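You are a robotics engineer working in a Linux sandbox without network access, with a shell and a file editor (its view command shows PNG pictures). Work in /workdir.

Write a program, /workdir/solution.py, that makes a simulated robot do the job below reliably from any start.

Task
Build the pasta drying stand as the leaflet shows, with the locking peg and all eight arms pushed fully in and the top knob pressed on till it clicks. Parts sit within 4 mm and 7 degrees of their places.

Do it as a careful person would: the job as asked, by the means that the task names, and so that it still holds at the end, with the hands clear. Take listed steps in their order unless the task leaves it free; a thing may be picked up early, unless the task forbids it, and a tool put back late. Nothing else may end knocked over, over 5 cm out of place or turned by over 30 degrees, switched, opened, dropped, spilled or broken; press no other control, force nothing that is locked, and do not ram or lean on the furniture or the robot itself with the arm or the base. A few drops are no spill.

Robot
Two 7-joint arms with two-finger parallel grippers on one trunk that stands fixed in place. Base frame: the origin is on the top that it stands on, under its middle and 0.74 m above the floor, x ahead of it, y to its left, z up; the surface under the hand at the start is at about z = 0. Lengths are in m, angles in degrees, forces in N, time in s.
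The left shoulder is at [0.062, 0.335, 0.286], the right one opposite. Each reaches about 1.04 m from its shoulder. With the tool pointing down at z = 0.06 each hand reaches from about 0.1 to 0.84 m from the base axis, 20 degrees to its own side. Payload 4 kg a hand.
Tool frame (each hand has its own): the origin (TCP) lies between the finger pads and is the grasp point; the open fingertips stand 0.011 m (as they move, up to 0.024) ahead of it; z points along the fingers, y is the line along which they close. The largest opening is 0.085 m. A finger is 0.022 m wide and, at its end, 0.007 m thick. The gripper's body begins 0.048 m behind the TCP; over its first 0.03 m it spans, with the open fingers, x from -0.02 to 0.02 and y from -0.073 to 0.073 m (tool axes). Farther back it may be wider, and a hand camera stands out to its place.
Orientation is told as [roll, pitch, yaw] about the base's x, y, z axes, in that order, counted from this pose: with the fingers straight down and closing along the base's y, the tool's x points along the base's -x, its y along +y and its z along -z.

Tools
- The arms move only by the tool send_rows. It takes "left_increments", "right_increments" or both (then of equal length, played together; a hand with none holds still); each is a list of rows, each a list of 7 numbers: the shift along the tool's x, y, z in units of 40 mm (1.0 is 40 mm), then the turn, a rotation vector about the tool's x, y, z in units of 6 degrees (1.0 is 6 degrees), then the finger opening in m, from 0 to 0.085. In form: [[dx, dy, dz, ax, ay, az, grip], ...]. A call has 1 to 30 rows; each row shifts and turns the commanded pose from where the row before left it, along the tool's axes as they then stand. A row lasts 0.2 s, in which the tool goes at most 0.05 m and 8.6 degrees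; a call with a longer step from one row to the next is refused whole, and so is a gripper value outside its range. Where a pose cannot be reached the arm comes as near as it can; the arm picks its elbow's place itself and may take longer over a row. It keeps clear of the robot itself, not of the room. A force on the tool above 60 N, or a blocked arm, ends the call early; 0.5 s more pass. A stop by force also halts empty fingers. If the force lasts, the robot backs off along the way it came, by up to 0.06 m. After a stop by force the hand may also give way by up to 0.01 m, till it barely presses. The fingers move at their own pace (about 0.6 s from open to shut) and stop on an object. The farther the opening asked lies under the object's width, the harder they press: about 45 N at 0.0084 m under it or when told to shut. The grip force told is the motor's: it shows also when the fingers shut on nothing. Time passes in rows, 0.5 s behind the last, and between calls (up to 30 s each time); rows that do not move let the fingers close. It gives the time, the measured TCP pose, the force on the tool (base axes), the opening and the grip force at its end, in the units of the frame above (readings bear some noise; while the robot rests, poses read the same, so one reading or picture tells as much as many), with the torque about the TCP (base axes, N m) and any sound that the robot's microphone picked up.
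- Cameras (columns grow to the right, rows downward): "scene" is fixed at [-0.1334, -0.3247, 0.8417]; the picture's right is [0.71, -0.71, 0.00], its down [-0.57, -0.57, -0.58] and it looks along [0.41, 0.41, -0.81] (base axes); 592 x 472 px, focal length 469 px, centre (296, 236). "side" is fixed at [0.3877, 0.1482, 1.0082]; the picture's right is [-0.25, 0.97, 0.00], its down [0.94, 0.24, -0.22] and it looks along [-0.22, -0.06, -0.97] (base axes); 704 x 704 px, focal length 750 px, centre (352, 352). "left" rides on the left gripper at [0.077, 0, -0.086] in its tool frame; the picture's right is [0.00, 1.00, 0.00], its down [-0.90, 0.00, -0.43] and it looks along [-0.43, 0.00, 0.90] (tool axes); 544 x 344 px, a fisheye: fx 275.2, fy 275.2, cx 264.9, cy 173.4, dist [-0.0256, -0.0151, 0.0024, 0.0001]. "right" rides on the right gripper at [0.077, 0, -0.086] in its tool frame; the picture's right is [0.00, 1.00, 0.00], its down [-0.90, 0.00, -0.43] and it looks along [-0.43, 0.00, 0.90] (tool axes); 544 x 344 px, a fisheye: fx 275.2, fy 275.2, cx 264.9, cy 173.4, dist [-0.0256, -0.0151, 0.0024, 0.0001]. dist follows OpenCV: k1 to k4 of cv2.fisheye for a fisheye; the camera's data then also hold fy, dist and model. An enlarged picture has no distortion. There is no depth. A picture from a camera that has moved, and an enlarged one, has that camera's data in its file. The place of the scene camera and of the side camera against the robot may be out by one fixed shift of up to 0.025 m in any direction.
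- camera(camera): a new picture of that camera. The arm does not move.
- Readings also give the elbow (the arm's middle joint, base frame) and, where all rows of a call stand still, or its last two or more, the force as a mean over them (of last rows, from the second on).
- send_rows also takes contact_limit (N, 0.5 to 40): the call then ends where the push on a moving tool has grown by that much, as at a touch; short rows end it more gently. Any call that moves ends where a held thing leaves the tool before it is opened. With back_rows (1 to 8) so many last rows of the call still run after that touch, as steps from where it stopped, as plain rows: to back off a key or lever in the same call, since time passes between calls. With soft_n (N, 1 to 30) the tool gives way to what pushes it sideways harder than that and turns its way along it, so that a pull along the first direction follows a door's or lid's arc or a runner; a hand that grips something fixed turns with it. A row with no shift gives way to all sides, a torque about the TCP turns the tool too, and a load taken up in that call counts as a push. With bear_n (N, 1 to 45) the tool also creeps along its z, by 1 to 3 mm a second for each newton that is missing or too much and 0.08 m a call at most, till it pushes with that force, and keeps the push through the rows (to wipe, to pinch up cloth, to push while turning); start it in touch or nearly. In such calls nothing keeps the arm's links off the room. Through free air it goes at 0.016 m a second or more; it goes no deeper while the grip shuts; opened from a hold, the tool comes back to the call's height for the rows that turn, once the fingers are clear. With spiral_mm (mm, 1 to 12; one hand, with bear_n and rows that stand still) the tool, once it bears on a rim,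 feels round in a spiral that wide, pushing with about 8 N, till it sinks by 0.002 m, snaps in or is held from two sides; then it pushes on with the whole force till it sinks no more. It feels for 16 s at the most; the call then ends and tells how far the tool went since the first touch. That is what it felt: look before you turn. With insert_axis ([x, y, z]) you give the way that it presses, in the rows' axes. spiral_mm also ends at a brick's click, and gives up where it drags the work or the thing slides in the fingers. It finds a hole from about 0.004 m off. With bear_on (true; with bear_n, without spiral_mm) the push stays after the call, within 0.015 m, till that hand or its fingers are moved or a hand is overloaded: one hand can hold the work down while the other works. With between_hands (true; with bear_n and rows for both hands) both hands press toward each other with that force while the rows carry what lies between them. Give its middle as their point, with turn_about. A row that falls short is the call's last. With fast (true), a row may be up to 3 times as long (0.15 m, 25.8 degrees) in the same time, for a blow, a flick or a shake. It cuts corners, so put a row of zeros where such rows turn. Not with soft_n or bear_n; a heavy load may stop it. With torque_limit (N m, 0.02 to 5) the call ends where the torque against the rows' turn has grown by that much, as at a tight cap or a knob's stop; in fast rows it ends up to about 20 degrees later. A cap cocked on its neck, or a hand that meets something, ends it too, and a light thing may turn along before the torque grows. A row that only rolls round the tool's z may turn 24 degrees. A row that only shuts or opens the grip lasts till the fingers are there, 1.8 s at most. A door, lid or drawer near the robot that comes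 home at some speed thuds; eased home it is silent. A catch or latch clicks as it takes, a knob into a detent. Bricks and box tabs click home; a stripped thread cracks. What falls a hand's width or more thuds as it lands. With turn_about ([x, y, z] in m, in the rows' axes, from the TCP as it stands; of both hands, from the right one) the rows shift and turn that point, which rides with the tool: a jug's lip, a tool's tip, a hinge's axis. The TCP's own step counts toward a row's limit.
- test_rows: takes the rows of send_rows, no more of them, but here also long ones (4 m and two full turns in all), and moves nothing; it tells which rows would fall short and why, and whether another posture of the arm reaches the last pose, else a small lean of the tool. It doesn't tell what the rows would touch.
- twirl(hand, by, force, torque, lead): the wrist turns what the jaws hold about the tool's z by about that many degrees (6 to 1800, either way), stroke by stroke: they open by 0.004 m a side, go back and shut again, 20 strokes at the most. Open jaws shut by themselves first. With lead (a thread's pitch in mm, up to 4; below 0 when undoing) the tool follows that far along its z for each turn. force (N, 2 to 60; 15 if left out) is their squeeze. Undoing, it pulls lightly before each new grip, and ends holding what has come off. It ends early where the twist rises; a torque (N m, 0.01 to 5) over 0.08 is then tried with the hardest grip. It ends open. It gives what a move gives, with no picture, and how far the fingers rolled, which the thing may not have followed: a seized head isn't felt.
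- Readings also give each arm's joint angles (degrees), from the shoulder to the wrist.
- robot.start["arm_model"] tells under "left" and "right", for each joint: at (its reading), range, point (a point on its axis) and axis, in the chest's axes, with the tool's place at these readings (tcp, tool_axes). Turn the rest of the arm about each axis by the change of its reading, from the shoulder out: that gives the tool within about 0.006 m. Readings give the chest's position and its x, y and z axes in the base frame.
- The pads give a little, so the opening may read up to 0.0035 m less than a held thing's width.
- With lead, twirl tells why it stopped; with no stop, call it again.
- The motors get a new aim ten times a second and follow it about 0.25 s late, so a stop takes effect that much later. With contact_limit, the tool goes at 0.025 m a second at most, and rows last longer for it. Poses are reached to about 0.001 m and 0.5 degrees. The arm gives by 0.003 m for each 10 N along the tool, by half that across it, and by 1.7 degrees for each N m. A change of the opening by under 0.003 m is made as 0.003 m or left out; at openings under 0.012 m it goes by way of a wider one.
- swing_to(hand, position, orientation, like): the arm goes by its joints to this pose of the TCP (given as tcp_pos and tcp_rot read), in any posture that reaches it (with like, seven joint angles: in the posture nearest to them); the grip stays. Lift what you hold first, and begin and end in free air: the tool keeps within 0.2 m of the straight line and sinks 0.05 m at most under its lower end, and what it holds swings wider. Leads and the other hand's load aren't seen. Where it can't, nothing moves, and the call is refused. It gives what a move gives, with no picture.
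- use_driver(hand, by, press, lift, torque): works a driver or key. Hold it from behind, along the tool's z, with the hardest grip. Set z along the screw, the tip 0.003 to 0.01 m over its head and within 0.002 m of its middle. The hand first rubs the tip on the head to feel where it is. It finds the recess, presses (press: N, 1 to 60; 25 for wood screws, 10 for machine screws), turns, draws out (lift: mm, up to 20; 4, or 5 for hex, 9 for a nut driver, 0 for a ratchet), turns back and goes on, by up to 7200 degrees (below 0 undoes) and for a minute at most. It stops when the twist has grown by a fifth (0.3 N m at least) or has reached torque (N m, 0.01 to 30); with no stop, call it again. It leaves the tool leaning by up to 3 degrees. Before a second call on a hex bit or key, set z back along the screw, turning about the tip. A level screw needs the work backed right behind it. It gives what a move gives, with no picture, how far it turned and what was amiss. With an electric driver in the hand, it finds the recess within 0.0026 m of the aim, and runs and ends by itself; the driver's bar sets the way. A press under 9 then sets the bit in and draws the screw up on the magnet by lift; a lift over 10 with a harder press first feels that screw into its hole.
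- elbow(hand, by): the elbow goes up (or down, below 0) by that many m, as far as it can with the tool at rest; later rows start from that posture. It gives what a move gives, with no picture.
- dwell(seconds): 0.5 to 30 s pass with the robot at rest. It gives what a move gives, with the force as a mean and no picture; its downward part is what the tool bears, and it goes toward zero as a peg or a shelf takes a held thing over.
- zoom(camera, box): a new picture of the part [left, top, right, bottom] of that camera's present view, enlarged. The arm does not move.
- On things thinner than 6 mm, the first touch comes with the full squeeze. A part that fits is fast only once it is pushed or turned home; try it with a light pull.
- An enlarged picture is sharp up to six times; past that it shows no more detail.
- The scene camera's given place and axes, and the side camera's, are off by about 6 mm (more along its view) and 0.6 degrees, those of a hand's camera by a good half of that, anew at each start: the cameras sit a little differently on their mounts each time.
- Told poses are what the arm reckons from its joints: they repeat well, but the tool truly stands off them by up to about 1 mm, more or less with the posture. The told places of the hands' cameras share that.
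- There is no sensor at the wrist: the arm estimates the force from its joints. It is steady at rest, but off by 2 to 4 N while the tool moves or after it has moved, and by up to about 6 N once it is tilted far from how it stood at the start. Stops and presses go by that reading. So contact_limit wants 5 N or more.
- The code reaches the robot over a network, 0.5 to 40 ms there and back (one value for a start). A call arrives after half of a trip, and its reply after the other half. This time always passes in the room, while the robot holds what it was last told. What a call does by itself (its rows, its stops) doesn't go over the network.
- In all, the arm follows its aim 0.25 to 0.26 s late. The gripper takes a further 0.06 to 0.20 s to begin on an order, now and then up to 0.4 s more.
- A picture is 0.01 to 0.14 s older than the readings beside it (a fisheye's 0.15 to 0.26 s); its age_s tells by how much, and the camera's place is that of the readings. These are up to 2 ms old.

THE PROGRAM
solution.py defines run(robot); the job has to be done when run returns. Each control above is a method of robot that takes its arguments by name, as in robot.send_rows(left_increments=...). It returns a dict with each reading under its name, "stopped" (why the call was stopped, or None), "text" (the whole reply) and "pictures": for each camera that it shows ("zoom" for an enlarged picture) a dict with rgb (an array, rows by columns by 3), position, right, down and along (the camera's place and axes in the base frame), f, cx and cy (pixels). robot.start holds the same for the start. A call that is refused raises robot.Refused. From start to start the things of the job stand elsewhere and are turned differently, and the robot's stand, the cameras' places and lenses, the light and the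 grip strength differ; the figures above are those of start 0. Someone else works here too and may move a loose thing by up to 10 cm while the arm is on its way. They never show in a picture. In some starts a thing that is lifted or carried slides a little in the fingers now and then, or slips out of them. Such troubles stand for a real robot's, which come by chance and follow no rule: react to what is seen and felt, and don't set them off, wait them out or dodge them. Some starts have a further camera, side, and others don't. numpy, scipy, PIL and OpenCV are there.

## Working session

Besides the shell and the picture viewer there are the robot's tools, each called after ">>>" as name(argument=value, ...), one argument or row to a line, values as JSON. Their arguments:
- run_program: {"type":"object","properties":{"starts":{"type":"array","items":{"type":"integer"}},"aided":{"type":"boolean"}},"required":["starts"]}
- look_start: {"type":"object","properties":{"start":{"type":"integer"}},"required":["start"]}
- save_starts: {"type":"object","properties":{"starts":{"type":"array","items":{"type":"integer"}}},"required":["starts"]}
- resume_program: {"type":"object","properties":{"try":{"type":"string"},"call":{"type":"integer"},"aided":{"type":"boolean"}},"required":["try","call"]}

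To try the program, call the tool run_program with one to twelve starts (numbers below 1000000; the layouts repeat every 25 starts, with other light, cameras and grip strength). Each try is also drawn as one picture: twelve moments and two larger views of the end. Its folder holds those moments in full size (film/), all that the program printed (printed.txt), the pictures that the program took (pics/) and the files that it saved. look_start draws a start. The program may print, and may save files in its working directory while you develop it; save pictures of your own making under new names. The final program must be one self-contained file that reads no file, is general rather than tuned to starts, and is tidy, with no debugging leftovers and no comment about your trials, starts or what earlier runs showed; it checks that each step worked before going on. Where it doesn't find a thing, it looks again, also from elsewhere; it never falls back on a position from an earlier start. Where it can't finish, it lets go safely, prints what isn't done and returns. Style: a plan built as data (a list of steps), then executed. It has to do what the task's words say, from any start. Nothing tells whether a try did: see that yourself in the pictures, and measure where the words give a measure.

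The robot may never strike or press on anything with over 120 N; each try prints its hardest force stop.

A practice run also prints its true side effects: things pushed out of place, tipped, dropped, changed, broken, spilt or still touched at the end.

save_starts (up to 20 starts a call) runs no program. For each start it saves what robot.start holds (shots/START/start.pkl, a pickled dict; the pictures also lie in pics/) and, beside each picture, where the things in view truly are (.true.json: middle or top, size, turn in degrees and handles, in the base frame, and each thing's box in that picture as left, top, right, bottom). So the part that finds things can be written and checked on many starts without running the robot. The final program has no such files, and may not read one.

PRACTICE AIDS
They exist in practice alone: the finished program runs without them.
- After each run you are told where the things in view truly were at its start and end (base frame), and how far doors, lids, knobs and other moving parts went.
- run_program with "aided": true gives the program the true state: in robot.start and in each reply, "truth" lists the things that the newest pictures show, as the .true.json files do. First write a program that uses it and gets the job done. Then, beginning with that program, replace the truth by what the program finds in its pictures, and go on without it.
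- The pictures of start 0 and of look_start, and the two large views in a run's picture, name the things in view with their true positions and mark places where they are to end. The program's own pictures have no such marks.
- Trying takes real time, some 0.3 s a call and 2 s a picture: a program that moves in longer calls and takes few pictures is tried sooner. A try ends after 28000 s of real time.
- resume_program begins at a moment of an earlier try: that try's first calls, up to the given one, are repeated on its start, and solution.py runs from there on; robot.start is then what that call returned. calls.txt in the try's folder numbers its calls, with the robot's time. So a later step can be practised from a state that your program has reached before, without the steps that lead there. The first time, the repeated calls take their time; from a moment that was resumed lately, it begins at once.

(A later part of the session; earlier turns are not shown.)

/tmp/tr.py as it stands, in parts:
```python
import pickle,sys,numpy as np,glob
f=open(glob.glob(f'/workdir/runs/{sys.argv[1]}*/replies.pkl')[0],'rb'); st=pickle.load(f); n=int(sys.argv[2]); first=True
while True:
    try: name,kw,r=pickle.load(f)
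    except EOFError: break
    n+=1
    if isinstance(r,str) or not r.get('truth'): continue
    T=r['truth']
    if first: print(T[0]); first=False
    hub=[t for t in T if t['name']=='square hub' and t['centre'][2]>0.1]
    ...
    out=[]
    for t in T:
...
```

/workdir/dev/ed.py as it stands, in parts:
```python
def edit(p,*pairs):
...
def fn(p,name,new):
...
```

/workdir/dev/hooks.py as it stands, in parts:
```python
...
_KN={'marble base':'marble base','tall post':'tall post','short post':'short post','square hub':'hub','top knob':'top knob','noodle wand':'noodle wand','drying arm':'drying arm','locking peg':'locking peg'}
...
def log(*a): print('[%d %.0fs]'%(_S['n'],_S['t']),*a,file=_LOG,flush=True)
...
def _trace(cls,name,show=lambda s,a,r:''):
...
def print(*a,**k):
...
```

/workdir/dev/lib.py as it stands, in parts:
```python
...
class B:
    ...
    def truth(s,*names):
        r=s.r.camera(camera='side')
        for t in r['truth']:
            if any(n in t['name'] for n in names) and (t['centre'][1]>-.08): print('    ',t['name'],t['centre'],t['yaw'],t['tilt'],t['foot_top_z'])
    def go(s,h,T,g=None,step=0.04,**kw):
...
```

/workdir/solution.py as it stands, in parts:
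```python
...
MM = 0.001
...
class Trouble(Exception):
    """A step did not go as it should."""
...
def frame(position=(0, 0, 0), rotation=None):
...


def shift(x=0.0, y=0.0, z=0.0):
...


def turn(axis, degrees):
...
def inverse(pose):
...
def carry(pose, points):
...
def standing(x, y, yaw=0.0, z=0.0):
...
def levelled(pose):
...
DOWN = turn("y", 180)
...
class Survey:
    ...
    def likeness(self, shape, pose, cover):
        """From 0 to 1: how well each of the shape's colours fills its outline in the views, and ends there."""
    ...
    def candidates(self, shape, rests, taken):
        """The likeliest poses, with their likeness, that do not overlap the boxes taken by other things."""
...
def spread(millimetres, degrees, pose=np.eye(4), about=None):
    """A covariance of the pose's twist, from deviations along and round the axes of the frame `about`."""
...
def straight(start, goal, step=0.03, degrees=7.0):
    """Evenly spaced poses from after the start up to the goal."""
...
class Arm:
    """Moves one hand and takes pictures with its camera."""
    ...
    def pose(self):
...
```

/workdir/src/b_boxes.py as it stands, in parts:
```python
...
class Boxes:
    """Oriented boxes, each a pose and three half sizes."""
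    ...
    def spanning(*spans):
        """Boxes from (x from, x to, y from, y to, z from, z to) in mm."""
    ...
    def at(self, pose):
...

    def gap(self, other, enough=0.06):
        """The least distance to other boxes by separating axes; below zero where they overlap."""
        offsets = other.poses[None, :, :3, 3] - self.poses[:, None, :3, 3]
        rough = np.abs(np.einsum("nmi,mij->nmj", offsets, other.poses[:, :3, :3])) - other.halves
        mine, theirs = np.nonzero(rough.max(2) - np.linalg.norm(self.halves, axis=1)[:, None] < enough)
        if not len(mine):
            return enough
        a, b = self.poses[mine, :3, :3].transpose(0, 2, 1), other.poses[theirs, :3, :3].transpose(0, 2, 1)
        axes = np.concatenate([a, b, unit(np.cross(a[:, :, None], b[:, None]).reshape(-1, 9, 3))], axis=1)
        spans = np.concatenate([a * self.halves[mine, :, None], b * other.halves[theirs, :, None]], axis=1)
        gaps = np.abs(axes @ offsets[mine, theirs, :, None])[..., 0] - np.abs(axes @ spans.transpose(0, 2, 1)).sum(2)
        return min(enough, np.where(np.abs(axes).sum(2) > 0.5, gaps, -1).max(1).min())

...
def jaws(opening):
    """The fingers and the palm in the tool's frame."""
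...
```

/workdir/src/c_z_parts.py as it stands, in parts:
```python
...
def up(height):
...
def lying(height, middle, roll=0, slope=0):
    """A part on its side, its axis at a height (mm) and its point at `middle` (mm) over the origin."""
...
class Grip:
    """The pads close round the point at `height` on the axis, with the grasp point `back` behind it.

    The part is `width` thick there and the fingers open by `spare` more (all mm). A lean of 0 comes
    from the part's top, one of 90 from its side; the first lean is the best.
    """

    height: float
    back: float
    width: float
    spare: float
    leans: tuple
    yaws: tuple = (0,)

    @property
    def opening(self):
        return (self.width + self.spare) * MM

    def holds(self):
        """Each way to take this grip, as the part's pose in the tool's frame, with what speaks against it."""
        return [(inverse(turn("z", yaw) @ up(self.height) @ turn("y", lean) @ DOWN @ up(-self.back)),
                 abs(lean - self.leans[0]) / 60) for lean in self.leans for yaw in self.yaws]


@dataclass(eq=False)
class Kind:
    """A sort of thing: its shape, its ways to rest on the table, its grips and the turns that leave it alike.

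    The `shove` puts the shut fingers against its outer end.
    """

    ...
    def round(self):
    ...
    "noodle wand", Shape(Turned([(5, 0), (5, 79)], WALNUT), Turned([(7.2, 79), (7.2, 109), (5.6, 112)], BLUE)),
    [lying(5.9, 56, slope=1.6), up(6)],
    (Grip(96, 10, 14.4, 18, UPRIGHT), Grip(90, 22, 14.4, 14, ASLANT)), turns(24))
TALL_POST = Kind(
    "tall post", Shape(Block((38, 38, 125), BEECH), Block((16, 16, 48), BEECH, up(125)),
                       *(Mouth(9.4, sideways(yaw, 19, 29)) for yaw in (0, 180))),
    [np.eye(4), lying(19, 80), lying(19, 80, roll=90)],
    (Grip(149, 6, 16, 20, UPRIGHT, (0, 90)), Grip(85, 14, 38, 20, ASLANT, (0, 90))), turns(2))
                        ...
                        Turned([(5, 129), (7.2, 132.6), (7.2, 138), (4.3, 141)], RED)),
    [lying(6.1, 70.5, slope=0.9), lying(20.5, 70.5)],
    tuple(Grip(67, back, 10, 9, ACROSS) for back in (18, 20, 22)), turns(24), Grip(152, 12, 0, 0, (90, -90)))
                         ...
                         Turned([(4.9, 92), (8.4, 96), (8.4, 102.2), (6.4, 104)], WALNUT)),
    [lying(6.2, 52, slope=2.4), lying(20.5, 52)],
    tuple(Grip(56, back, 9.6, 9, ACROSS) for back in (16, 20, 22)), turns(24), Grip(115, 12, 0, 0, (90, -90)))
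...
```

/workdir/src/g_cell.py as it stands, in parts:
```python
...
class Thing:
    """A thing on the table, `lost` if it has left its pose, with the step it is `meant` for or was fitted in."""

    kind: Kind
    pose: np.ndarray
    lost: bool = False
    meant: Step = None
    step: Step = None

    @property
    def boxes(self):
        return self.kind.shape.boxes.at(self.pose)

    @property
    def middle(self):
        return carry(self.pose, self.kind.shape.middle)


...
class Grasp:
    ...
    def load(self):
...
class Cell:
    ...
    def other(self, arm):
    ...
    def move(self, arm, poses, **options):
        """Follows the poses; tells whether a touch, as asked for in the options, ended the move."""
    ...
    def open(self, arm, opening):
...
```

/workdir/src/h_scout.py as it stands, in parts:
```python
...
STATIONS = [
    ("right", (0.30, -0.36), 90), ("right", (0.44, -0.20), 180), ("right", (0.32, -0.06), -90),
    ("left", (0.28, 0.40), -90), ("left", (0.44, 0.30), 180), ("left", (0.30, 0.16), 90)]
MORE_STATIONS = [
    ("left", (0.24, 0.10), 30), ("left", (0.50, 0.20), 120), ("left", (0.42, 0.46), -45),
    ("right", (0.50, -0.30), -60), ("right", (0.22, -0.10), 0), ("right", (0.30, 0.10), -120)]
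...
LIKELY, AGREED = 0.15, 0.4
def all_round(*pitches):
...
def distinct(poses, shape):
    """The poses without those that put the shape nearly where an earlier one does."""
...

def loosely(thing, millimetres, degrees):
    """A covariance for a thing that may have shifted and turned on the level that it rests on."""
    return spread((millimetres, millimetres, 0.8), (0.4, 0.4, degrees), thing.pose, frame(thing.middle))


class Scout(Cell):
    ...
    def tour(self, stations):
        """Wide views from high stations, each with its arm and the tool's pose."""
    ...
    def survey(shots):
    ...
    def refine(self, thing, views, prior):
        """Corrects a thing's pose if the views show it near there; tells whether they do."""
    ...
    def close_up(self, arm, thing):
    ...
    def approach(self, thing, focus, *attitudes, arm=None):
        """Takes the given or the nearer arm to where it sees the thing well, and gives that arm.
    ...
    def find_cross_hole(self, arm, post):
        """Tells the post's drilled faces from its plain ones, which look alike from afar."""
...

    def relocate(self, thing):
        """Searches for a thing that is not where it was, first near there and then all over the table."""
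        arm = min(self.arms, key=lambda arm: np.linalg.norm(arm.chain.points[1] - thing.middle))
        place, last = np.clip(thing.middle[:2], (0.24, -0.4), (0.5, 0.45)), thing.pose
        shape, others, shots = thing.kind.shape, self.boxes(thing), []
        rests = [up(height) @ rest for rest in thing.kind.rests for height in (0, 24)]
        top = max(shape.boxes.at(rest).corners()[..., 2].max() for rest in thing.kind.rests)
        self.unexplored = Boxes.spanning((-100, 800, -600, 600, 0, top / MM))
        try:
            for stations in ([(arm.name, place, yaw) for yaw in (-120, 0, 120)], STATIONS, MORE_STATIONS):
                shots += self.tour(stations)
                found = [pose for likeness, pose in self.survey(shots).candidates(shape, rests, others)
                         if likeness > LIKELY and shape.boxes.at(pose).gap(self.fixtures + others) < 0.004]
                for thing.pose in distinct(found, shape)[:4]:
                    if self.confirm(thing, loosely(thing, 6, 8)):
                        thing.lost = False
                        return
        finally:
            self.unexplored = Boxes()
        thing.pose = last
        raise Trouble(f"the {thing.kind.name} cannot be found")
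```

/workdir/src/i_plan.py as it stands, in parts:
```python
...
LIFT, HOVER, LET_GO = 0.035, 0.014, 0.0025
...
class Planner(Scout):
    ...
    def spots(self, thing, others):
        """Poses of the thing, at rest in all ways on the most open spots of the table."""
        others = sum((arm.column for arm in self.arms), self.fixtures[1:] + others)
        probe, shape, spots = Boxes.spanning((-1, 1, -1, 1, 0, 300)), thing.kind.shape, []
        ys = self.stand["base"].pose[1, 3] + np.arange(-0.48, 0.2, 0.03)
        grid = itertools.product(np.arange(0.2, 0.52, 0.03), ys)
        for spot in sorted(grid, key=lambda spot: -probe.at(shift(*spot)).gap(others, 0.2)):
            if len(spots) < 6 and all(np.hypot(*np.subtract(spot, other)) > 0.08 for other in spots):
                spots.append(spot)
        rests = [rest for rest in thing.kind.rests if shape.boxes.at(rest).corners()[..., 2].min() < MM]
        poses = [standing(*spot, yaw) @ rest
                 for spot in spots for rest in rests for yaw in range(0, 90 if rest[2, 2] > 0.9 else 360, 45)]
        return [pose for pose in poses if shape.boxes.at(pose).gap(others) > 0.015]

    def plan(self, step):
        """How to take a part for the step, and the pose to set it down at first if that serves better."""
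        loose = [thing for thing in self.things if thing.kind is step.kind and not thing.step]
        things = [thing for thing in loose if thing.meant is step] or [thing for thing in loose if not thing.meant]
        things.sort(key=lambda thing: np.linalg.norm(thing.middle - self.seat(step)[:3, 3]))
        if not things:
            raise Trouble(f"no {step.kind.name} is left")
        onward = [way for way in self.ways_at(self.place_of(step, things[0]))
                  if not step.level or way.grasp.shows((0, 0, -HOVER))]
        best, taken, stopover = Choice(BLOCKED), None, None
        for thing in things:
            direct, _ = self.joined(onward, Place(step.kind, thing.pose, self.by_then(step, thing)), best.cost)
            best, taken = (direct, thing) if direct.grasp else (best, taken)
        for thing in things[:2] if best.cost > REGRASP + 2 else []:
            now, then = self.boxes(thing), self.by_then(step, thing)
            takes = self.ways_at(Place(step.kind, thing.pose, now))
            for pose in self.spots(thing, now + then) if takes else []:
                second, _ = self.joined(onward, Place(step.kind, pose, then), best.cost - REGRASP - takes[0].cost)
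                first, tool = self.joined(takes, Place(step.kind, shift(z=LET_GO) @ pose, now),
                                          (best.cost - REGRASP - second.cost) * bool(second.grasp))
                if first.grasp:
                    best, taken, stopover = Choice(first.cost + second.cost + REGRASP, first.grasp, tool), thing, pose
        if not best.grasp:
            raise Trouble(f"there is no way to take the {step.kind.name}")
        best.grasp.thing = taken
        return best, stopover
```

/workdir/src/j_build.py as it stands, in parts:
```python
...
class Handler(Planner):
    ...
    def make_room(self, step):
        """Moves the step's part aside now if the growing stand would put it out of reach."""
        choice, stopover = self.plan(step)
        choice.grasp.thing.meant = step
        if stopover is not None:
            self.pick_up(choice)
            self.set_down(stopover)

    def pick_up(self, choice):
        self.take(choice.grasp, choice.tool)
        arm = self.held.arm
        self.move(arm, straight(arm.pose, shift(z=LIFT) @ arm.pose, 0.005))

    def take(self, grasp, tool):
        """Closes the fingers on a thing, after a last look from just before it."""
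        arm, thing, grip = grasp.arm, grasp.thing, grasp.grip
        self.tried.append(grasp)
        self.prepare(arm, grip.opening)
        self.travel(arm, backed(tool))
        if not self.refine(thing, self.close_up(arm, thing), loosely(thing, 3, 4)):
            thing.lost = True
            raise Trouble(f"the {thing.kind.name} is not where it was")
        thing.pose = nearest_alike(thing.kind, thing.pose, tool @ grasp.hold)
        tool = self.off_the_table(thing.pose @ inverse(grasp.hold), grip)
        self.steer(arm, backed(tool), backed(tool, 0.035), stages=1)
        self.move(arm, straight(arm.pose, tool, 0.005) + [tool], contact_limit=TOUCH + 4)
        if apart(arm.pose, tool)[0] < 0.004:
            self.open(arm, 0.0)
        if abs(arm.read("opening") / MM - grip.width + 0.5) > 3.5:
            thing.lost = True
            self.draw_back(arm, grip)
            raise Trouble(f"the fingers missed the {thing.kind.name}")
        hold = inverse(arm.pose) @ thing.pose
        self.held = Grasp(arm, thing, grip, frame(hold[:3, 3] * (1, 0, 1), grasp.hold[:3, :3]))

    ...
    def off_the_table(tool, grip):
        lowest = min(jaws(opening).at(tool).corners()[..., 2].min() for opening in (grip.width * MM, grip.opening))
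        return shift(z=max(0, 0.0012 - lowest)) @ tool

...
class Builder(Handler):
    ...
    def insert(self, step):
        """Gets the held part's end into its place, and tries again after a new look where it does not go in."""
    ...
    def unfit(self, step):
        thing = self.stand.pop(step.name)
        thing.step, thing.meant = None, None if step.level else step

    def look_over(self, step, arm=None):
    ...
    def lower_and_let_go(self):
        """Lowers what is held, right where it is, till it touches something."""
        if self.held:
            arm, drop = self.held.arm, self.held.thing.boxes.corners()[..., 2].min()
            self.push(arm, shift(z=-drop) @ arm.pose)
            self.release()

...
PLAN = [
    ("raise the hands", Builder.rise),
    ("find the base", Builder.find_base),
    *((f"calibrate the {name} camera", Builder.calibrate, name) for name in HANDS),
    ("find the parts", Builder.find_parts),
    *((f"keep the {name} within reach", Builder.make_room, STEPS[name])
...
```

View /tmp/a.png

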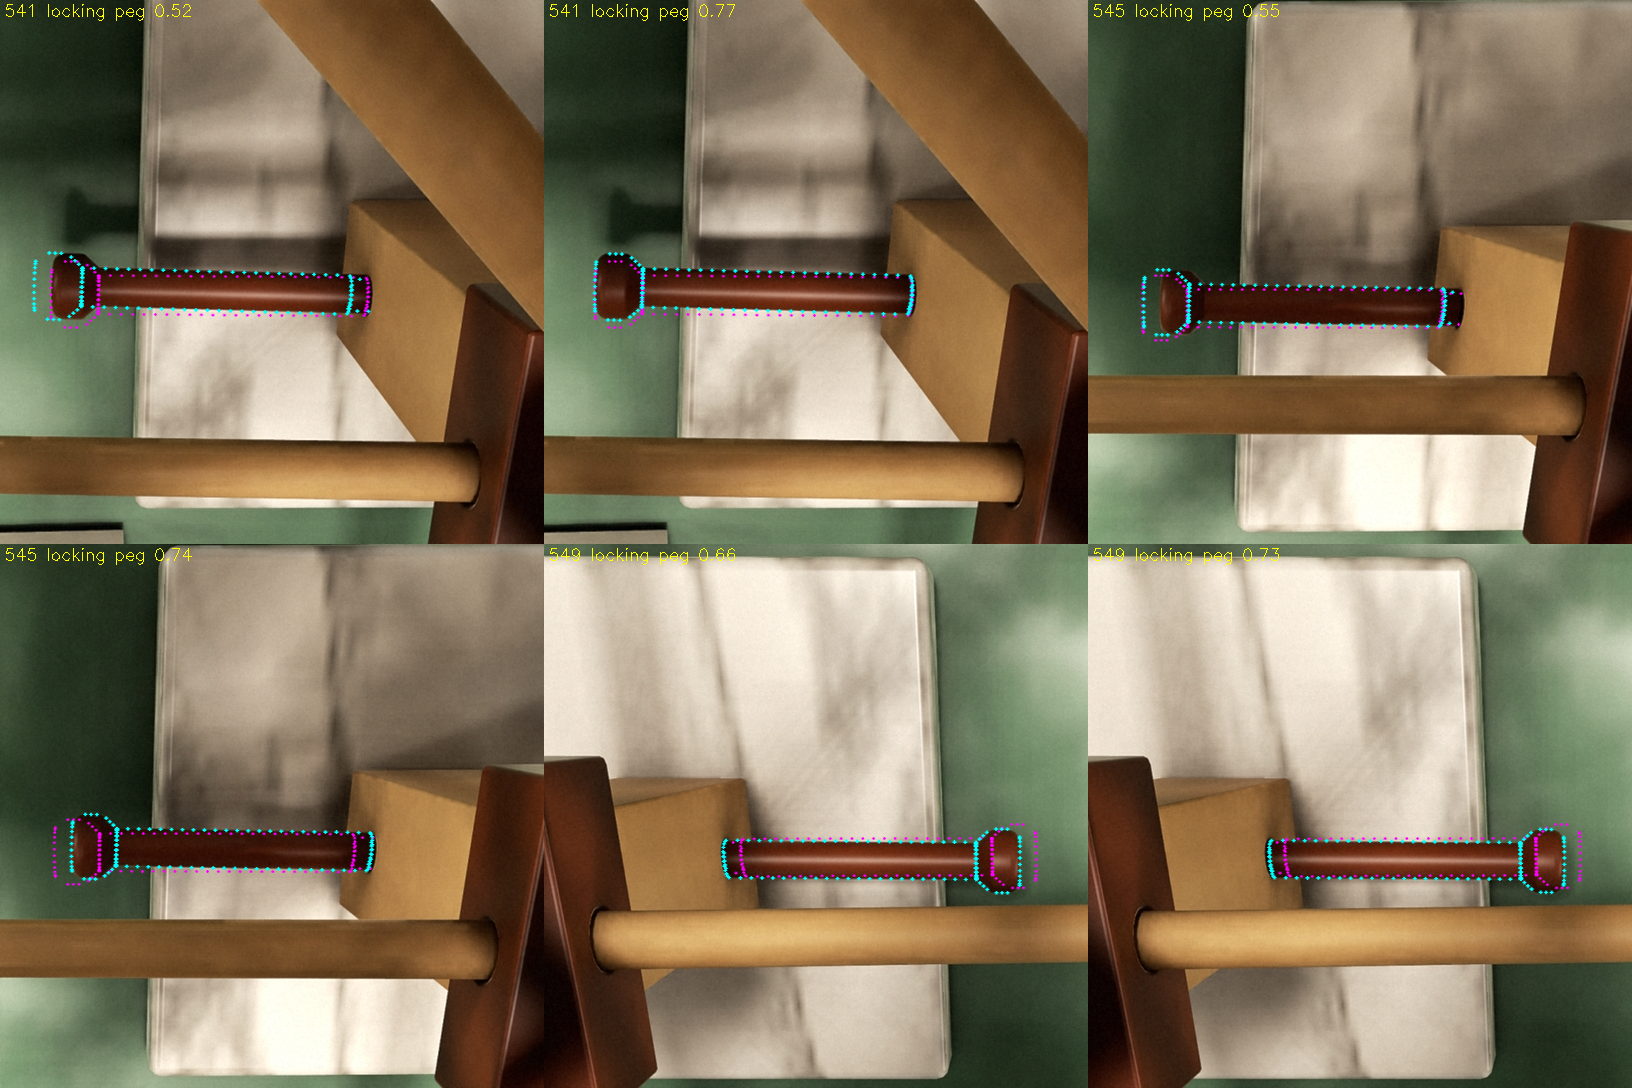

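```bash
cd /workdir && python3 - <<'E'
import json,glob,collections
c=collections.Counter()
for f in glob.glob('shots/*/pics/*.true.json'):
    d=json.load(open(f)); d=d if isinstance(d,list) else d.get('things',d)
    for t in d: c[t['name']]+=1
print(c)
E
cat dev/tr.py; ls shots; python3 - <<'E'
import pickle,glob,numpy as np
# did any loose thing move by itself between truth reports (all aided runs)?
for run in sorted(glob.glob('/workdir/runs/02[0-3]_start*')):
    f=open(run+'/replies.pkl','rb'); st=pickle.load(f); last={}; n=0; out=[]
    while True:
        try: name,kw,r=pickle.load(f)
        except EOFError: break
        n+=1
        if isinstance(r,str) or not r.get('truth'): continue
        for t in r['truth']:
            if t['name'] in('square hub','drying arm'): continue
            p=np.array(t['centre']); q=last.get(t['name'])
            if q is not None and np.linalg.norm(p-q)>0.008 and abs(p[2]-q[2])<0.002 and min(np.linalg.norm(p-r[h+'_tcp_pos']) for h in('left','right'))>0.12: out.append((n,t['name'],((p-q)*1e3).round().tolist()))
            last[t['name']]=p
    print(run[-12:],out)
E
```

```text
Counter({'drying arm': 416, 'square hub': 104, 'marble base': 52, 'tall post': 52, 'locking peg': 52, 'short post': 52, 'noodle wand': 52, 'top knob': 52})
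# usage: tr.py RUN FIRSTCALL [from to]: rods relative to their hosts, from truth
import pickle,sys,numpy as np,glob
f=open(glob.glob(f'/workdir/runs/{sys.argv[1]}/replies.pkl')[0],'rb'); st=pickle.load(f); n=int(sys.argv[2]); last=None; K={}
lo,hi=(int(sys.argv[3]),int(sys.argv[4])) if len(sys.argv)>3 else (0,9999)
while True:
    try: name,kw,r=pickle.load(f)
    except EOFError: break
    n+=1
    if isinstance(r,str) or not r.get('truth') or not lo<=n<=hi: continue
    T=r['truth']; c=lambda t:np.array(t['centre'])*1e3
    b=[t for t in T if t['name']=='marble base']
    if not b: continue
    B=c(b[0]); out=['B%d,%d'%tuple(B[:2].round())+(' tilt%d'%b[0]['tilt'] if b[0]['tilt'] else '')]; hosts=[(53,B)]
    for t in T:
        d=c(t)-B
        if np.hypot(*d[:2])<12 and t['name']!='marble base':
            out.append('%s %d,%d,%d'%(t['name'].split()[0][:2]+t['name'].split()[1][0],*d[:2].round(),c(t)[2]))
            if 'hub' in t['name']: hosts.append((c(t)[2],c(t)))
    for t in T:
        if t['name'] in('drying arm','locking peg') and np.hypot(*(c(t)-B)[:2])<100:
            z,H=min(hosts,key=lambda h:abs(h[0]-c(t)[2])); out.append('%s%.1f/%.0f'%(t['name'][0],np.hypot(*(c(t)-H)[:2]),c(t)[2]-z))
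    s=' | '.join(out)
    if s!=last: print(n,name[:4],s)
    last=s
0
1
10
11
12
2
3
4
5
6
7
8
9
s/020_start7 []
s/020_start8 [(252, 'noodle wand', [-4.0, 9.0, 1.0]), (253, 'noodle wand', [4.0, -9.0, -1.0]), (293, 'noodle wand', [-4.0, 10.0, 1.0]), (294, 'noodle wand', [4.0, -9.0, -1.0]), (352, 'noodle wand', [-4.0, 9.0, 1.0]), (353, 'noodle wand', [4.0, -9.0, -1.0]), (433, 'noodle wand', [-4.0, 8.0, 1.0]), (434, 'noodle wand', [4.0, -8.0, -1.0])]
s/021_start7 []
s/021_start8 []
s/022_start0 []
s/022_start1 []
/022_start10 []
s/022_start2 []
s/023_start1 []
/023_start10 []
s/023_start2 []
s/023_start3 []
```

```bash
cd /workdir/dev && python3 - <<'E'
from ed import *
edit('b_boxes.py',('''    def gap(self, other, enough=0.06):''','''    def lowest(self):
        return self.corners()[..., 2].min()

    def gap(self, other, enough=0.06):'''))
edit('c_z_parts.py',
 ('[lying(5.9, 56, slope=1.6), up(6)],','[lying(5.9, 56, slope=1.6)],'),
 ('[lying(6.1, 70.5, slope=0.9), lying(20.5, 70.5)],','[lying(6.1, 70.5, slope=0.9)],'),
 ('[lying(6.2, 52, slope=2.4), lying(20.5, 52)],','[lying(6.2, 52, slope=2.5)],'),
 ('''    The part is `width` thick there and the fingers open by `spare` more (all mm). A lean of 0 comes
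    from the part's top, one of 90 from its side; the first lean is the best.
''','''    The part is `width` thick there and the fingers open by `spare` more (all mm). A lean of 0 comes
    from the part's top, one of 90 from its side; the first lean is the best, and a deep grip is better
    than one with the fingertips.
'''),
 ('''        return [(inverse(turn("z", yaw) @ up(self.height) @ turn("y", lean) @ DOWN @ up(-self.back)),
                 abs(lean - self.leans[0]) / 60) for lean in self.leans for yaw in self.yaws]''',
  '''        return [(inverse(turn("z", yaw) @ up(self.height) @ turn("y", lean) @ DOWN @ up(-self.back)),
                 abs(lean - self.leans[0]) / 60 + 0.4 * (self.back > 20)) for lean in self.leans for yaw in self.yaws]'''),
 ('''    @property
    def round(self):
        return len(self.alike) > 8
''','''    @property
    def round(self):
        return len(self.alike) > 8

    def propped(self):
        """The ways in which it may come to lie on something low, or leaning against that."""
        leaning = [turn("y", degrees) @ rest for rest in self.rests for degrees in (-24, -16, -8, 8, 16, 24)]
        return ([up(height) @ rest for rest in self.rests for height in (14.4, 24)]
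                + [shift(z=-self.shape.boxes.at(pose).lowest()) @ pose for pose in leaning])

    def at_rest(self, pose):
        """The pose, or one that lies plainly on the table if that is nearly the same."""
        plain = [levelled(pose @ inverse(rest)) @ rest for rest in self.rests]
        corners = self.shape.boxes.at(pose).corners()
        return next((near for near in plain if np.abs(self.shape.boxes.at(near).corners() - corners).max() < 0.004), pose)
'''))
edit('g_cell.py',('''    """A thing on the table, `lost` if it has left its pose, with the step it is `meant` for or was fitted in."""
''','''    """A thing on the table, with the step that it is `meant` for or was fitted in.

    It is `lost` if it has left its pose; `rested` is the pose from which it was last taken up.
    """
'''),('''    step: Step = None

    @property
    def boxes''','''    step: Step = None
    rested: np.ndarray = None

    @property
    def boxes'''))
edit('h_scout.py',('''def loosely(thing, millimetres, degrees):
    """A covariance for a thing that may have shifted and turned on the level that it rests on."""
    return spread((millimetres, millimetres, 0.8), (0.4, 0.4, degrees), thing.pose, frame(thing.middle))
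''','''def loosely(thing, millimetres, degrees, height=0.8, slope=0.4):
    """A covariance for a thing that may have shifted and turned, mainly on the level that it rests on."""
    return spread((millimetres, millimetres, height), (slope, slope, degrees), thing.pose, frame(thing.middle))
'''))
fn('h_scout.py','confirm','''
    def confirm(self, thing, prior, sides=1):
        """Looks closely, from so many sides, at where a thing is supposed to be."""
        post, guess, views = thing.kind is TALL_POST, thing.pose, []
        focus = carry(guess, (0, 0, 0.06)) if post else thing.middle
        attitudes = [all_round(-20), all_round(0)] if post else [all_round(0, 25)]
        for _ in range(sides):
            try:
                arm = self.approach(thing, focus, *attitudes)
            except Trouble:
                return False
            views += self.close_up(arm, thing)
            thing.pose = guess
            if not self.refine(thing, views, prior):
                return False
            attitudes.insert(0, [turn("z", yaw) @ arm.pose for yaw in (120, 180, -120)])
        thing.pose = thing.kind.at_rest(thing.pose)
        return not post or self.find_cross_hole(arm, thing)
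''')
fn('h_scout.py','relocate','''
    def whereabouts(self, thing, survey):
        """The poses at which the survey shows a lost thing, the likeliest first."""
        shape, others = thing.kind.shape, self.boxes(thing)
        found = survey.candidates(shape, thing.kind.rests, others)
        if thing.rested is not None:
            found += [(0.9 * likeness, pose) for likeness, pose in survey.candidates(shape, thing.kind.propped(), others)
                      if shape.boxes.at(pose).gap(others) < 0.006]
            found.append((survey.likeness(shape, thing.rested, others), thing.rested))
        return distinct([pose for likeness, pose in sorted(found, key=lambda entry: -entry[0]) if likeness > LIKELY], shape)

    def relocate(self, thing):
        """Searches for a thing that is not where it was, first near there and then all over the table."""
        arm = min(self.arms, key=lambda arm: np.linalg.norm(arm.chain.points[1] - thing.middle))
        place, last, shots = np.clip(thing.middle[:2], (0.24, -0.4), (0.5, 0.45)), thing.pose, []
        twins = sum((other.boxes for other in self.things if other.kind is thing.kind and not other.lost), Boxes())
        top = max(thing.kind.shape.boxes.at(rest).corners()[..., 2].max() for rest in thing.kind.rests)
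        self.unexplored = Boxes.spanning((-100, 800, -600, 600, 0, top / MM + 24))
        try:
            for stations in ([(arm.name, place, yaw) for yaw in (-120, 0, 120)], STATIONS, MORE_STATIONS):
                shots += self.tour(stations)
                for thing.pose in self.whereabouts(thing, self.survey(shots))[:4]:
                    if self.confirm(thing, loosely(thing, 6, 8, 4, 5), sides=2) and thing.boxes.gap(twins) > -0.006:
                        thing.lost = False
                        return
        finally:
            self.unexplored = Boxes()
        thing.pose = last
        raise Trouble(f"the {thing.kind.name} cannot be found")
''')
edit('i_plan.py',('''        rests = [rest for rest in thing.kind.rests if shape.boxes.at(rest).corners()[..., 2].min() < MM]
        poses = [standing(*spot, yaw) @ rest
                 for spot in spots for rest in rests for yaw in range(0, 90 if rest[2, 2] > 0.9 else 360, 45)]''',
'''        poses = [standing(*spot, yaw) @ rest for spot in spots for rest in thing.kind.rests
                 for yaw in range(0, 90 if rest[2, 2] > 0.9 else 360, 45)]'''),
 ('''        best.grasp.thing = taken
''','''        best.grasp.thing, taken.meant = taken, step
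'''))
edit('j_build.py',('''        choice.grasp.thing.meant = step
''',''),
 ('''        arm = self.held.arm
        self.move(arm, straight(arm.pose, shift(z=LIFT) @ arm.pose, 0.005))
''','''        arm, load = self.held.arm, self.held.thing.boxes
        lift = shift(z=LIFT if load.at(shift(z=LIFT)).gap(self.boxes()) > 0 else 2 * LIFT)
        self.move(arm, straight(arm.pose, lift @ arm.pose, 0.005))
'''),
 ('''        self.tried.append(grasp)
''','''        self.tried.append(grasp)
        thing.rested = thing.pose
'''),
 ('loosely(thing, 3, 4)):\n            thing.lost','loosely(thing, 3, 4, 0.4)):\n            thing.lost'),
 ('jaws(opening).at(tool).corners()[..., 2].min()','jaws(opening).at(tool).lowest()'),
 ('self.held.thing.boxes.corners()[..., 2].min()','self.held.thing.boxes.lowest()'),
 ('''        thing = self.stand.pop(step.name)
        thing.step, thing.meant = None, None if step.level else step
''','''        self.stand.pop(step.name).step = None
'''))
E
cat >> hooks.py <<'E'
# deliberate drops, to test the recovery
_follow=Arm.follow
def _dropping(arm,poses,**o):
    c=_S['cell']; D=_S.get('drops',{}); task=_S.get('task','')
    if c is None or not c.holds(arm) or task not in D or o: _S['mv']=0; return _follow(arm,poses,**o)
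    _S['mv']=_S.get('mv',0)+1; k,f=D[task]
    if _S['mv']<k: return _follow(arm,poses,**o)
    del D[task]; i=int(f*(len(poses)-1))+1; _follow(arm,poses[:i]); log('DROP',task,(k,f),c.held.thing.kind.name,(carry(arm.pose@c.held.hold,c.held.thing.kind.shape.middle)*1e3).round())
    arm.opening=min(.085,c.held.grip.width*MM+.006); _follow(arm,((poses[i:] or [arm.pose])+[poses[-1]]*3)[:3]); arm.opening=0.0; _follow(arm,[arm.pose]*4)
    log('  TRUTH',[(t['centre'],t['yaw'],t['tilt'],t['foot_top_z']) for t in _S['truth'] if _KN.get(t['name'])==c.held.thing.kind.name and not any(np.linalg.norm(o.middle-t['centre'])<.005 for o in c.things if o is not c.held.thing)])
Arm.follow=_dropping
_carry_out2=carry_out
def carry_out(b,task,*a):
    _S['task']=task
    if 'pdrop' in _S and 'drops' not in _S:
        g=np.random.default_rng(int(abs(b.things[0].pose[0,3])*1e6)) if b.things else None
        if g: _S['drops']={p[0]:(int(g.choice([1,2,2,2,3])),round(float(g.random()),2)) for p in PLAN if p[0].startswith('fit') and g.random()<_S['pdrop'](p[0])}; log('DROPS',_S['drops'])
    ok=_carry_out2(b,task,*a)
    if not ok and 'drops' in _S and any(w in task for w in(' arm','wand','knob','peg')) and not b.held:
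        log('SKIPPED',task); b.things=[t for t in b.things if not t.lost]; PLAN[:]=[p for p in PLAN if p[0]!=task.replace('fit','check') or p[0]==task]; return True
    return ok
_trace(Scout,'whereabouts',lambda s,a,r:[(carry(p,a[0].kind.shape.middle)*1e3).round().tolist() for p in r[:5]])
E
cd .. && sed -n 1,30p dev/mk.sh; echo "_S['pdrop']=lambda t:0.3 if ' arm' in t else 0.45" > /tmp/drop.py; sh dev/mk.sh /tmp/drop.py && python3 -c "import solution" ; rm -f log.txt; grep -n "def run" -A12 solution.py | tail -16
```

```text
cd /workdir; if [ "$1" = final ]; then cat src/*.py > solution.py; else cat src/*.py dev/hooks.py $1 > solution.py; fi; python3 -c "exec(open('/workdir/solution.py').read().replace(\"open('log.txt','w')\",'None'))"; wc -l solution.py
1989 solution.py
1876-import pickle,time as _time,traceback
1877-np.set_printoptions(precision=2,suppress=True,linewidth=200)
--
1958:def run(robot):
1959-    t=_time.time(); r=_Robot(robot)
1960-    if 'STATE' in globals():
1961-        d=pickle.loads(STATE); b=_load(r,d); globals()['Builder']=lambda robot:b
1962-        del PLAN[:[p[0] for p in PLAN].index(d.get('task','fit the lower arm 1'))]
1963-    try: _run(r)
1964-    except SystemExit: pass
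1965-    except BaseException: log(traceback.format_exc()); print(traceback.format_exc()[-300:])
1966-    print('calls',_S['n'],'real %.0f cpu %.0f'%(_time.time()-t,_time.process_time()))
1967-# deliberate drops, to test the recovery
1968-_follow=Arm.follow
1969-def _dropping(arm,poses,**o):
1970-    c=_S['cell']; D=_S.get('drops',{}); task=_S.get('task','')
```

>>> run_program(
  starts=[4,5],
  aided=true,
)

```text
start 4: the program ran to its end; ended at 1318 s after 655 calls; force stops 0; side effects: none; picture: runs/024_start4/film.png
truly, at the start (base frame, m): marble base middle [0.281, 0.08, 0.034], turned -70.0 degrees; tall post middle [0.33, 0.25, 0.087], turned -69.0 degrees; locking peg middle [0.194, -0.436, 0.021], turned 152.0 degrees; square hub middle [0.172, 0.231, 0.014], turned -84.0 degrees; drying arm middle [0.313, -0.21, 0.021], turned 152.0 degrees; drying arm middle [0.298, -0.238, 0.021], turned 152.0 degrees; drying arm middle [0.283, -0.266, 0.021], turned 152.0 degrees; drying arm middle [0.268, -0.294, 0.021], turned 152.0 degrees; square hub middle [0.069, 0.213, 0.014], turned -80.0 degrees; drying arm middle [0.252, -0.322, 0.021], turned 152.0 degrees; drying arm middle [0.237, -0.351, 0.021], turned 152.0 degrees; drying arm middle [0.222, -0.379, 0.021], turned 152.0 degrees; drying arm middle [0.207, -0.407, 0.021], turned 152.0 degrees; short post middle [0.276, 0.359, 0.043], turned -55.0 degrees; noodle wand middle [0.395, 0.319, 0.062], turned -99.0 degrees; top knob middle [0.259, 0.263, 0.014], turned -84.0 degrees
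truly, at the end (base frame, m): marble base middle [0.281, 0.08, 0.034], turned -70.0 degrees; tall post middle [0.281, 0.08, 0.111], turned 111.0 degrees; locking peg middle [0.297, 0.035, 0.05], turned -70.0 degrees; square hub middle [0.281, 0.08, 0.163], turned 21.0 degrees; drying arm middle [0.312, 0.005, 0.16], turned -68.0 degrees; drying arm middle [0.358, 0.108, 0.16], turned 20.0 degrees; drying arm middle [0.252, 0.156, 0.161], turned 111.0 degrees; drying arm middle [0.205, 0.052, 0.161], turned -159.0 degrees; square hub middle [0.282, 0.08, 0.237], turned 66.0 degrees; drying arm middle [0.356, 0.047, 0.235], turned -24.0 degrees; drying arm middle [0.316, 0.154, 0.235], turned 65.0 degrees; drying arm middle [0.208, 0.115, 0.235], turned 155.0 degrees; drying arm middle [0.248, 0.006, 0.233], turned -114.0 degrees; short post middle [0.281, 0.08, 0.22], turned -158.0 degrees; noodle wand middle [0.225, 0.115, 0.08], turned -24.0 degrees; top knob middle [0.186, 0.2, 0.014], turned 156.0 degrees
fit the locking peg: the locking peg slipped out of the fingers
fit the lower hub: the hub is not where it was
fit the upper hub: the hub slipped out of the fingers
fit the top knob: the top knob slipped out of the fingers
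fit the top knob: there is no way to take the top knob
fit the top knob: there is no way to take the top knob
fit the top knob: there is no way to take the top knob
fit the top knob: there is no way to take the top knob
fit the top knob: there is no way to take the top knob
the stand is built
calls 655 real 1861 cpu 183

start 5: the program ran to its end; ended at 1883 s after 829 calls; force stops 0; side effects: none; picture: runs/024_start5/film.png
truly, at the start (base frame, m): marble base middle [0.354, 0.091, 0.034], turned -78.0 degrees; tall post middle [0.422, 0.228, 0.087], turned -77.0 degrees; locking peg middle [0.347, -0.392, 0.021], turned -166.0 degrees; square hub middle [0.158, 0.221, 0.014], turned -93.0 degrees; drying arm middle [0.282, -0.144, 0.021], turned -166.0 degrees; drying arm middle [0.29, -0.175, 0.021], turned -166.0 degrees; drying arm middle [0.298, -0.206, 0.021], turned -166.0 degrees; drying arm middle [0.306, -0.237, 0.021], turned -166.0 degrees; square hub middle [0.173, 0.325, 0.014], turned -68.0 degrees; drying arm middle [0.313, -0.269, 0.021], turned -166.0 degrees; drying arm middle [0.321, -0.3, 0.021], turned -166.0 degrees; drying arm middle [0.329, -0.331, 0.021], turned -166.0 degrees; drying arm middle [0.336, -0.362, 0.021], turned -166.0 degrees; short post middle [0.232, 0.246, 0.043], turned -119.0 degrees; noodle wand middle [0.44, 0.31, 0.062], turned -97.0 degrees; top knob middle [0.343, 0.258, 0.014], turned -94.0 degrees
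truly, at the end (base frame, m): marble base middle [0.354, 0.091, 0.034], turned -78.0 degrees; tall post middle [0.354, 0.091, 0.111], turned 102.0 degrees; locking peg middle [0.308, 0.029, 0.029], turned -85.0 degrees; square hub middle [0.354, 0.09, 0.237], turned -123.0 degrees; drying arm middle [0.369, 0.011, 0.159], turned -80.0 degrees; drying arm middle [0.41, -0.074, 0.006], turned -91.0 degrees; drying arm middle [0.339, 0.171, 0.16], turned 101.0 degrees; drying arm middle [0.275, 0.076, 0.16], turned -169.0 degrees; square hub middle [0.354, 0.091, 0.163], turned -79.0 degrees; drying arm middle [0.422, 0.045, 0.235], turned -34.0 degrees; drying arm middle [0.398, 0.16, 0.235], turned 58.0 degrees; drying arm middle [0.287, 0.136, 0.234], turned 145.0 degrees; drying arm middle [0.309, 0.023, 0.235], turned -124.0 degrees; short post middle [0.354, 0.091, 0.22], turned 102.0 degrees; noodle wand middle [0.304, 0.134, 0.08], turned -124.0 degrees; top knob middle [0.354, 0.091, 0.265], turned 98.0 degrees
fit the wand: the noodle wand slipped out of the fingers
fit the locking peg: the locking peg slipped out of the fingers
fit the locking peg: there is no way to take the locking peg
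fit the locking peg: there is no way to take the locking peg
fit the locking peg: there is no way to take the locking peg
fit the locking peg: there is no way to take the locking peg
fit the locking peg: there is no way to take the locking peg
fit the lower hub: row 1 steps farther than a row can; nothing moved
fit the lower hub: the hub is not where it was
fit the lower arm 2: the drying arm slipped out of the fingers
fit the lower arm 2: there is no way to take the drying arm
fit the lower arm 2: there is no way to take the drying arm
fit the lower arm 2: there is no way to take the drying arm
fit the lower arm 2: there is no way to take the drying arm
fit the lower arm 2: there is no way to take the drying arm
fit the lower arm 4: the drying arm slipped out of the fingers
fit the short post: row 1 steps farther than a row can; nothing moved
fit the short post: the short post is not where it was
fit the upper arm 3: the drying arm slipped out of the fingers
fit the top knob: the top knob slipped out of the fingers
the stand is built
calls 829 real 2437 cpu 283
```

```bash
cd /workdir; for r in 024_start4 024_start5; do echo "#### $r"; grep -E "DROP|TRUTH|TROUBLE|REFUSED|SKIPPED|whereabouts|relocate|set_down" runs/$r/log.txt | cut -c1-330 | uniq -f2 ; done
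```

```text
#### 024_start4
[20 56s] DROPS {'fit the locking peg': (2, 0.98), 'fit the upper hub': (2, 0.52), 'fit the top knob': (2, 0.3)}
[141 362s] DROP fit the locking peg (2, 0.98) locking peg [319. -99.  44.]
[143 365s]   TRUTH [([0.32, -0.098, 0.006], -90.0, 3, [-0.005, 0.018])]
[143 365s] TROUBLE the locking peg slipped out of the fingers
[152 389s] whereabouts [[320.0, -97.0, 6.0], [320.0, -132.0, 6.0], [315.0, -197.0, 21.0], [325.0, -202.0, 21.0], [220.0, -397.0, 21.0]] cpu 8.9
[156 410s] relocate ('', '') cpu 11.2
[204 500s] TROUBLE the hub is not where it was
[215 530s] whereabouts [[180.0, 303.0, 14.0], [182.0, 290.0, 29.0], [182.0, 300.0, 29.0], [73.0, 213.0, 38.0], [195.0, 305.0, 29.0]] cpu 10.8
[221 562s] relocate ('', '') cpu 12.7
[404 874s] DROP fit the upper hub (2, 0.52) hub [167. 190. 204.]
[406 877s]   TRUTH [([0.181, 0.182, 0.014], -77.0, 0, [0.0, 0.028])]
[406 877s] TROUBLE the hub slipped out of the fingers
[418 907s] whereabouts [[180.0, 183.0, 14.0], [192.0, 185.0, 29.0], [182.0, 170.0, 29.0], [180.0, 183.0, 29.0], [178.0, 195.0, 29.0]] cpu 10.6
[423 932s] relocate ('', '') cpu 12.6
[592 1190s] DROP fit the top knob (2, 0.3) top knob [259. 313. 177.]
[594 1193s]   TRUTH [([0.186, 0.2, 0.014], 156.0, 88, [-0.006, 0.034])]
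[594 1193s] TROUBLE the top knob slipped out of the fingers
[603 1213s] whereabouts [[185.0, 200.0, 14.0], [185.0, 198.0, 14.0], [186.0, 199.0, 14.0], [185.0, 218.0, 14.0], [199.0, 214.0, 14.0]] cpu 4.4
[607 1223s] relocate ('', '') cpu 6.3
[607 1223s] TROUBLE there is no way to take the top knob
[607 1223s] SKIPPED fit the top knob
#### 024_start5
[21 58s] DROPS {'fit the wand': (2, 0.13), 'fit the locking peg': (3, 0.16), 'fit the lower hub': (2, 0.94), 'fit the lower arm 2': (2, 0.51), 'fit the lower arm 4': (2, 0.79), 'fit the short post': (2, 0.6), 'fit the upper arm 3': (2, 0.11), 'fit the top knob': (1, 0.4)}
[88 238s] DROP fit the wand (2, 0.13) noodle wand [439. 309. 187.]
[90 241s]   TRUTH [([0.439, 0.312, 0.062], -111.0, 3, [0.006, 0.119])]
[90 241s] TROUBLE the noodle wand slipped out of the fingers
[99 260s] whereabouts [[70.0, -265.0, 6.0], [408.0, 283.0, 29.0]] cpu 8.7
[127 349s] whereabouts [[439.0, 309.0, 62.0]] cpu 12.0
[132 373s] relocate ('', '') cpu 25.5
[198 496s] DROP fit the locking peg (3, 0.16) locking peg [299.  45. 116.]
[200 499s]   TRUTH [([0.336, 0.033, 0.029], -78.0, 150, [0.017, 0.04])]
[200 499s] TROUBLE the locking peg slipped out of the fingers
[213 541s] whereabouts [[335.0, 33.0, 30.0], [332.0, 48.0, 30.0], [340.0, 13.0, 30.0], [262.0, -320.0, 30.0], [255.0, -290.0, 30.0]] cpu 8.1
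[219 570s] relocate ('', '') cpu 10.6
[219 570s] TROUBLE there is no way to take the locking peg
[219 570s] SKIPPED fit the locking peg
[228 604s] DROP fit the lower hub (2, 0.94) hub [175. 326.  54.]
[229 604s] REFUSED send_rows row 1 steps farther than a row can; nothing moved
[234 615s] TROUBLE the hub is not seen in the fingers
[238 621s] set_down ('', '') cpu 0.7
[241 628s] TROUBLE the hub is not where it was
[250 655s] whereabouts [[172.0, 325.0, 14.0], [175.0, 310.0, 29.0], [162.0, 208.0, 38.0], [160.0, 198.0, 53.0], [285.0, -342.0, 53.0]] cpu 10.9
[257 692s] relocate ('', '') cpu 12.5
[318 791s] DROP fit the lower arm 2 (2, 0.51) drying arm [356. -79. 203.]
[320 794s]   TRUTH [([0.41, -0.074, 0.006], -91.0, 59, [-0.005, 0.018])]
[320 794s] TROUBLE the drying arm slipped out of the fingers
[329 820s] whereabouts [[410.0, -75.0, 6.0], [388.0, -77.0, 6.0], [388.0, -79.0, 25.0], [438.0, -80.0, 6.0], [346.0, -130.0, 16.0]] cpu 11.0
[336 853s] relocate ('', '') cpu 13.3
[336 853s] TROUBLE there is no way to take the drying arm
[336 853s] SKIPPED fit the lower arm 2
[375 940s] DROP fit the lower arm 4 (2, 0.79) drying arm [340.  41. 222.]
[377 943s]   TRUTH [([0.355, -0.029, 0.019], 87.0, 116, [-0.005, 0.044])]
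[377 943s] TROUBLE the drying arm slipped out of the fingers
[387 968s] whereabouts [[355.0, -29.0, 25.0], [408.0, -68.0, 20.0], [380.0, -27.0, 30.0], [375.0, -75.0, 20.0], [380.0, -68.0, 30.0]] cpu 9.8
[393 1001s] relocate ('', '') cpu 12.3
[439 1096s] DROP fit the short post (2, 0.6) short post [236. 192. 166.]
[440 1096s] REFUSED send_rows row 1 steps farther than a row can; nothing moved
[445 1108s] TROUBLE the short post is not seen in the fingers
[449 1115s] set_down ('', '') cpu 0.6
[451 1116s] TROUBLE the short post is not where it was
[460 1140s] whereabouts [[232.0, 197.0, 17.0], [239.0, 200.0, 17.0], [232.0, 176.0, 23.0], [244.0, 183.0, 31.0], [238.0, 185.0, 43.0]] cpu 15.2
[485 1209s] whereabouts [[230.0, 198.0, 43.0], [224.0, 202.0, 46.0], [239.0, 188.0, 31.0], [225.0, 208.0, 46.0], [235.0, 190.0, 17.0]] cpu 23.8
[489 1240s] relocate ('', '') cpu 44.4
[629 1471s] DROP fit the upper arm 3 (2, 0.11) drying arm [ 342. -287.   92.]
[631 1474s]   TRUTH [([0.358, -0.225, 0.017], -170.0, 148, [-0.006, 0.039])]
[631 1474s] TROUBLE the drying arm slipped out of the fingers
[642 1506s] whereabouts [[356.0, -225.0, 16.0], [408.0, -75.0, 20.0], [353.0, -212.0, 16.0], [318.0, -300.0, 30.0], [300.0, -302.0, 30.0]] cpu 10.1
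[647 1530s] relocate ('', '') cpu 12.4
[715 1638s] DROP fit the top knob (1, 0.4) top knob [344. 259.  29.]
[717 1640s]   TRUTH [([0.343, 0.258, 0.014], -93.0, 0, [0.0, 0.028])]
[717 1640s] TROUBLE the top knob slipped out of the fingers
[726 1662s] whereabouts [[343.0, 259.0, 14.0], [342.0, 258.0, 14.0], [345.0, 258.0, 14.0], [344.0, 259.0, 14.0], [363.0, 258.0, 14.0]] cpu 5.2
[733 1690s] relocate ('', '') cpu 7.1
```

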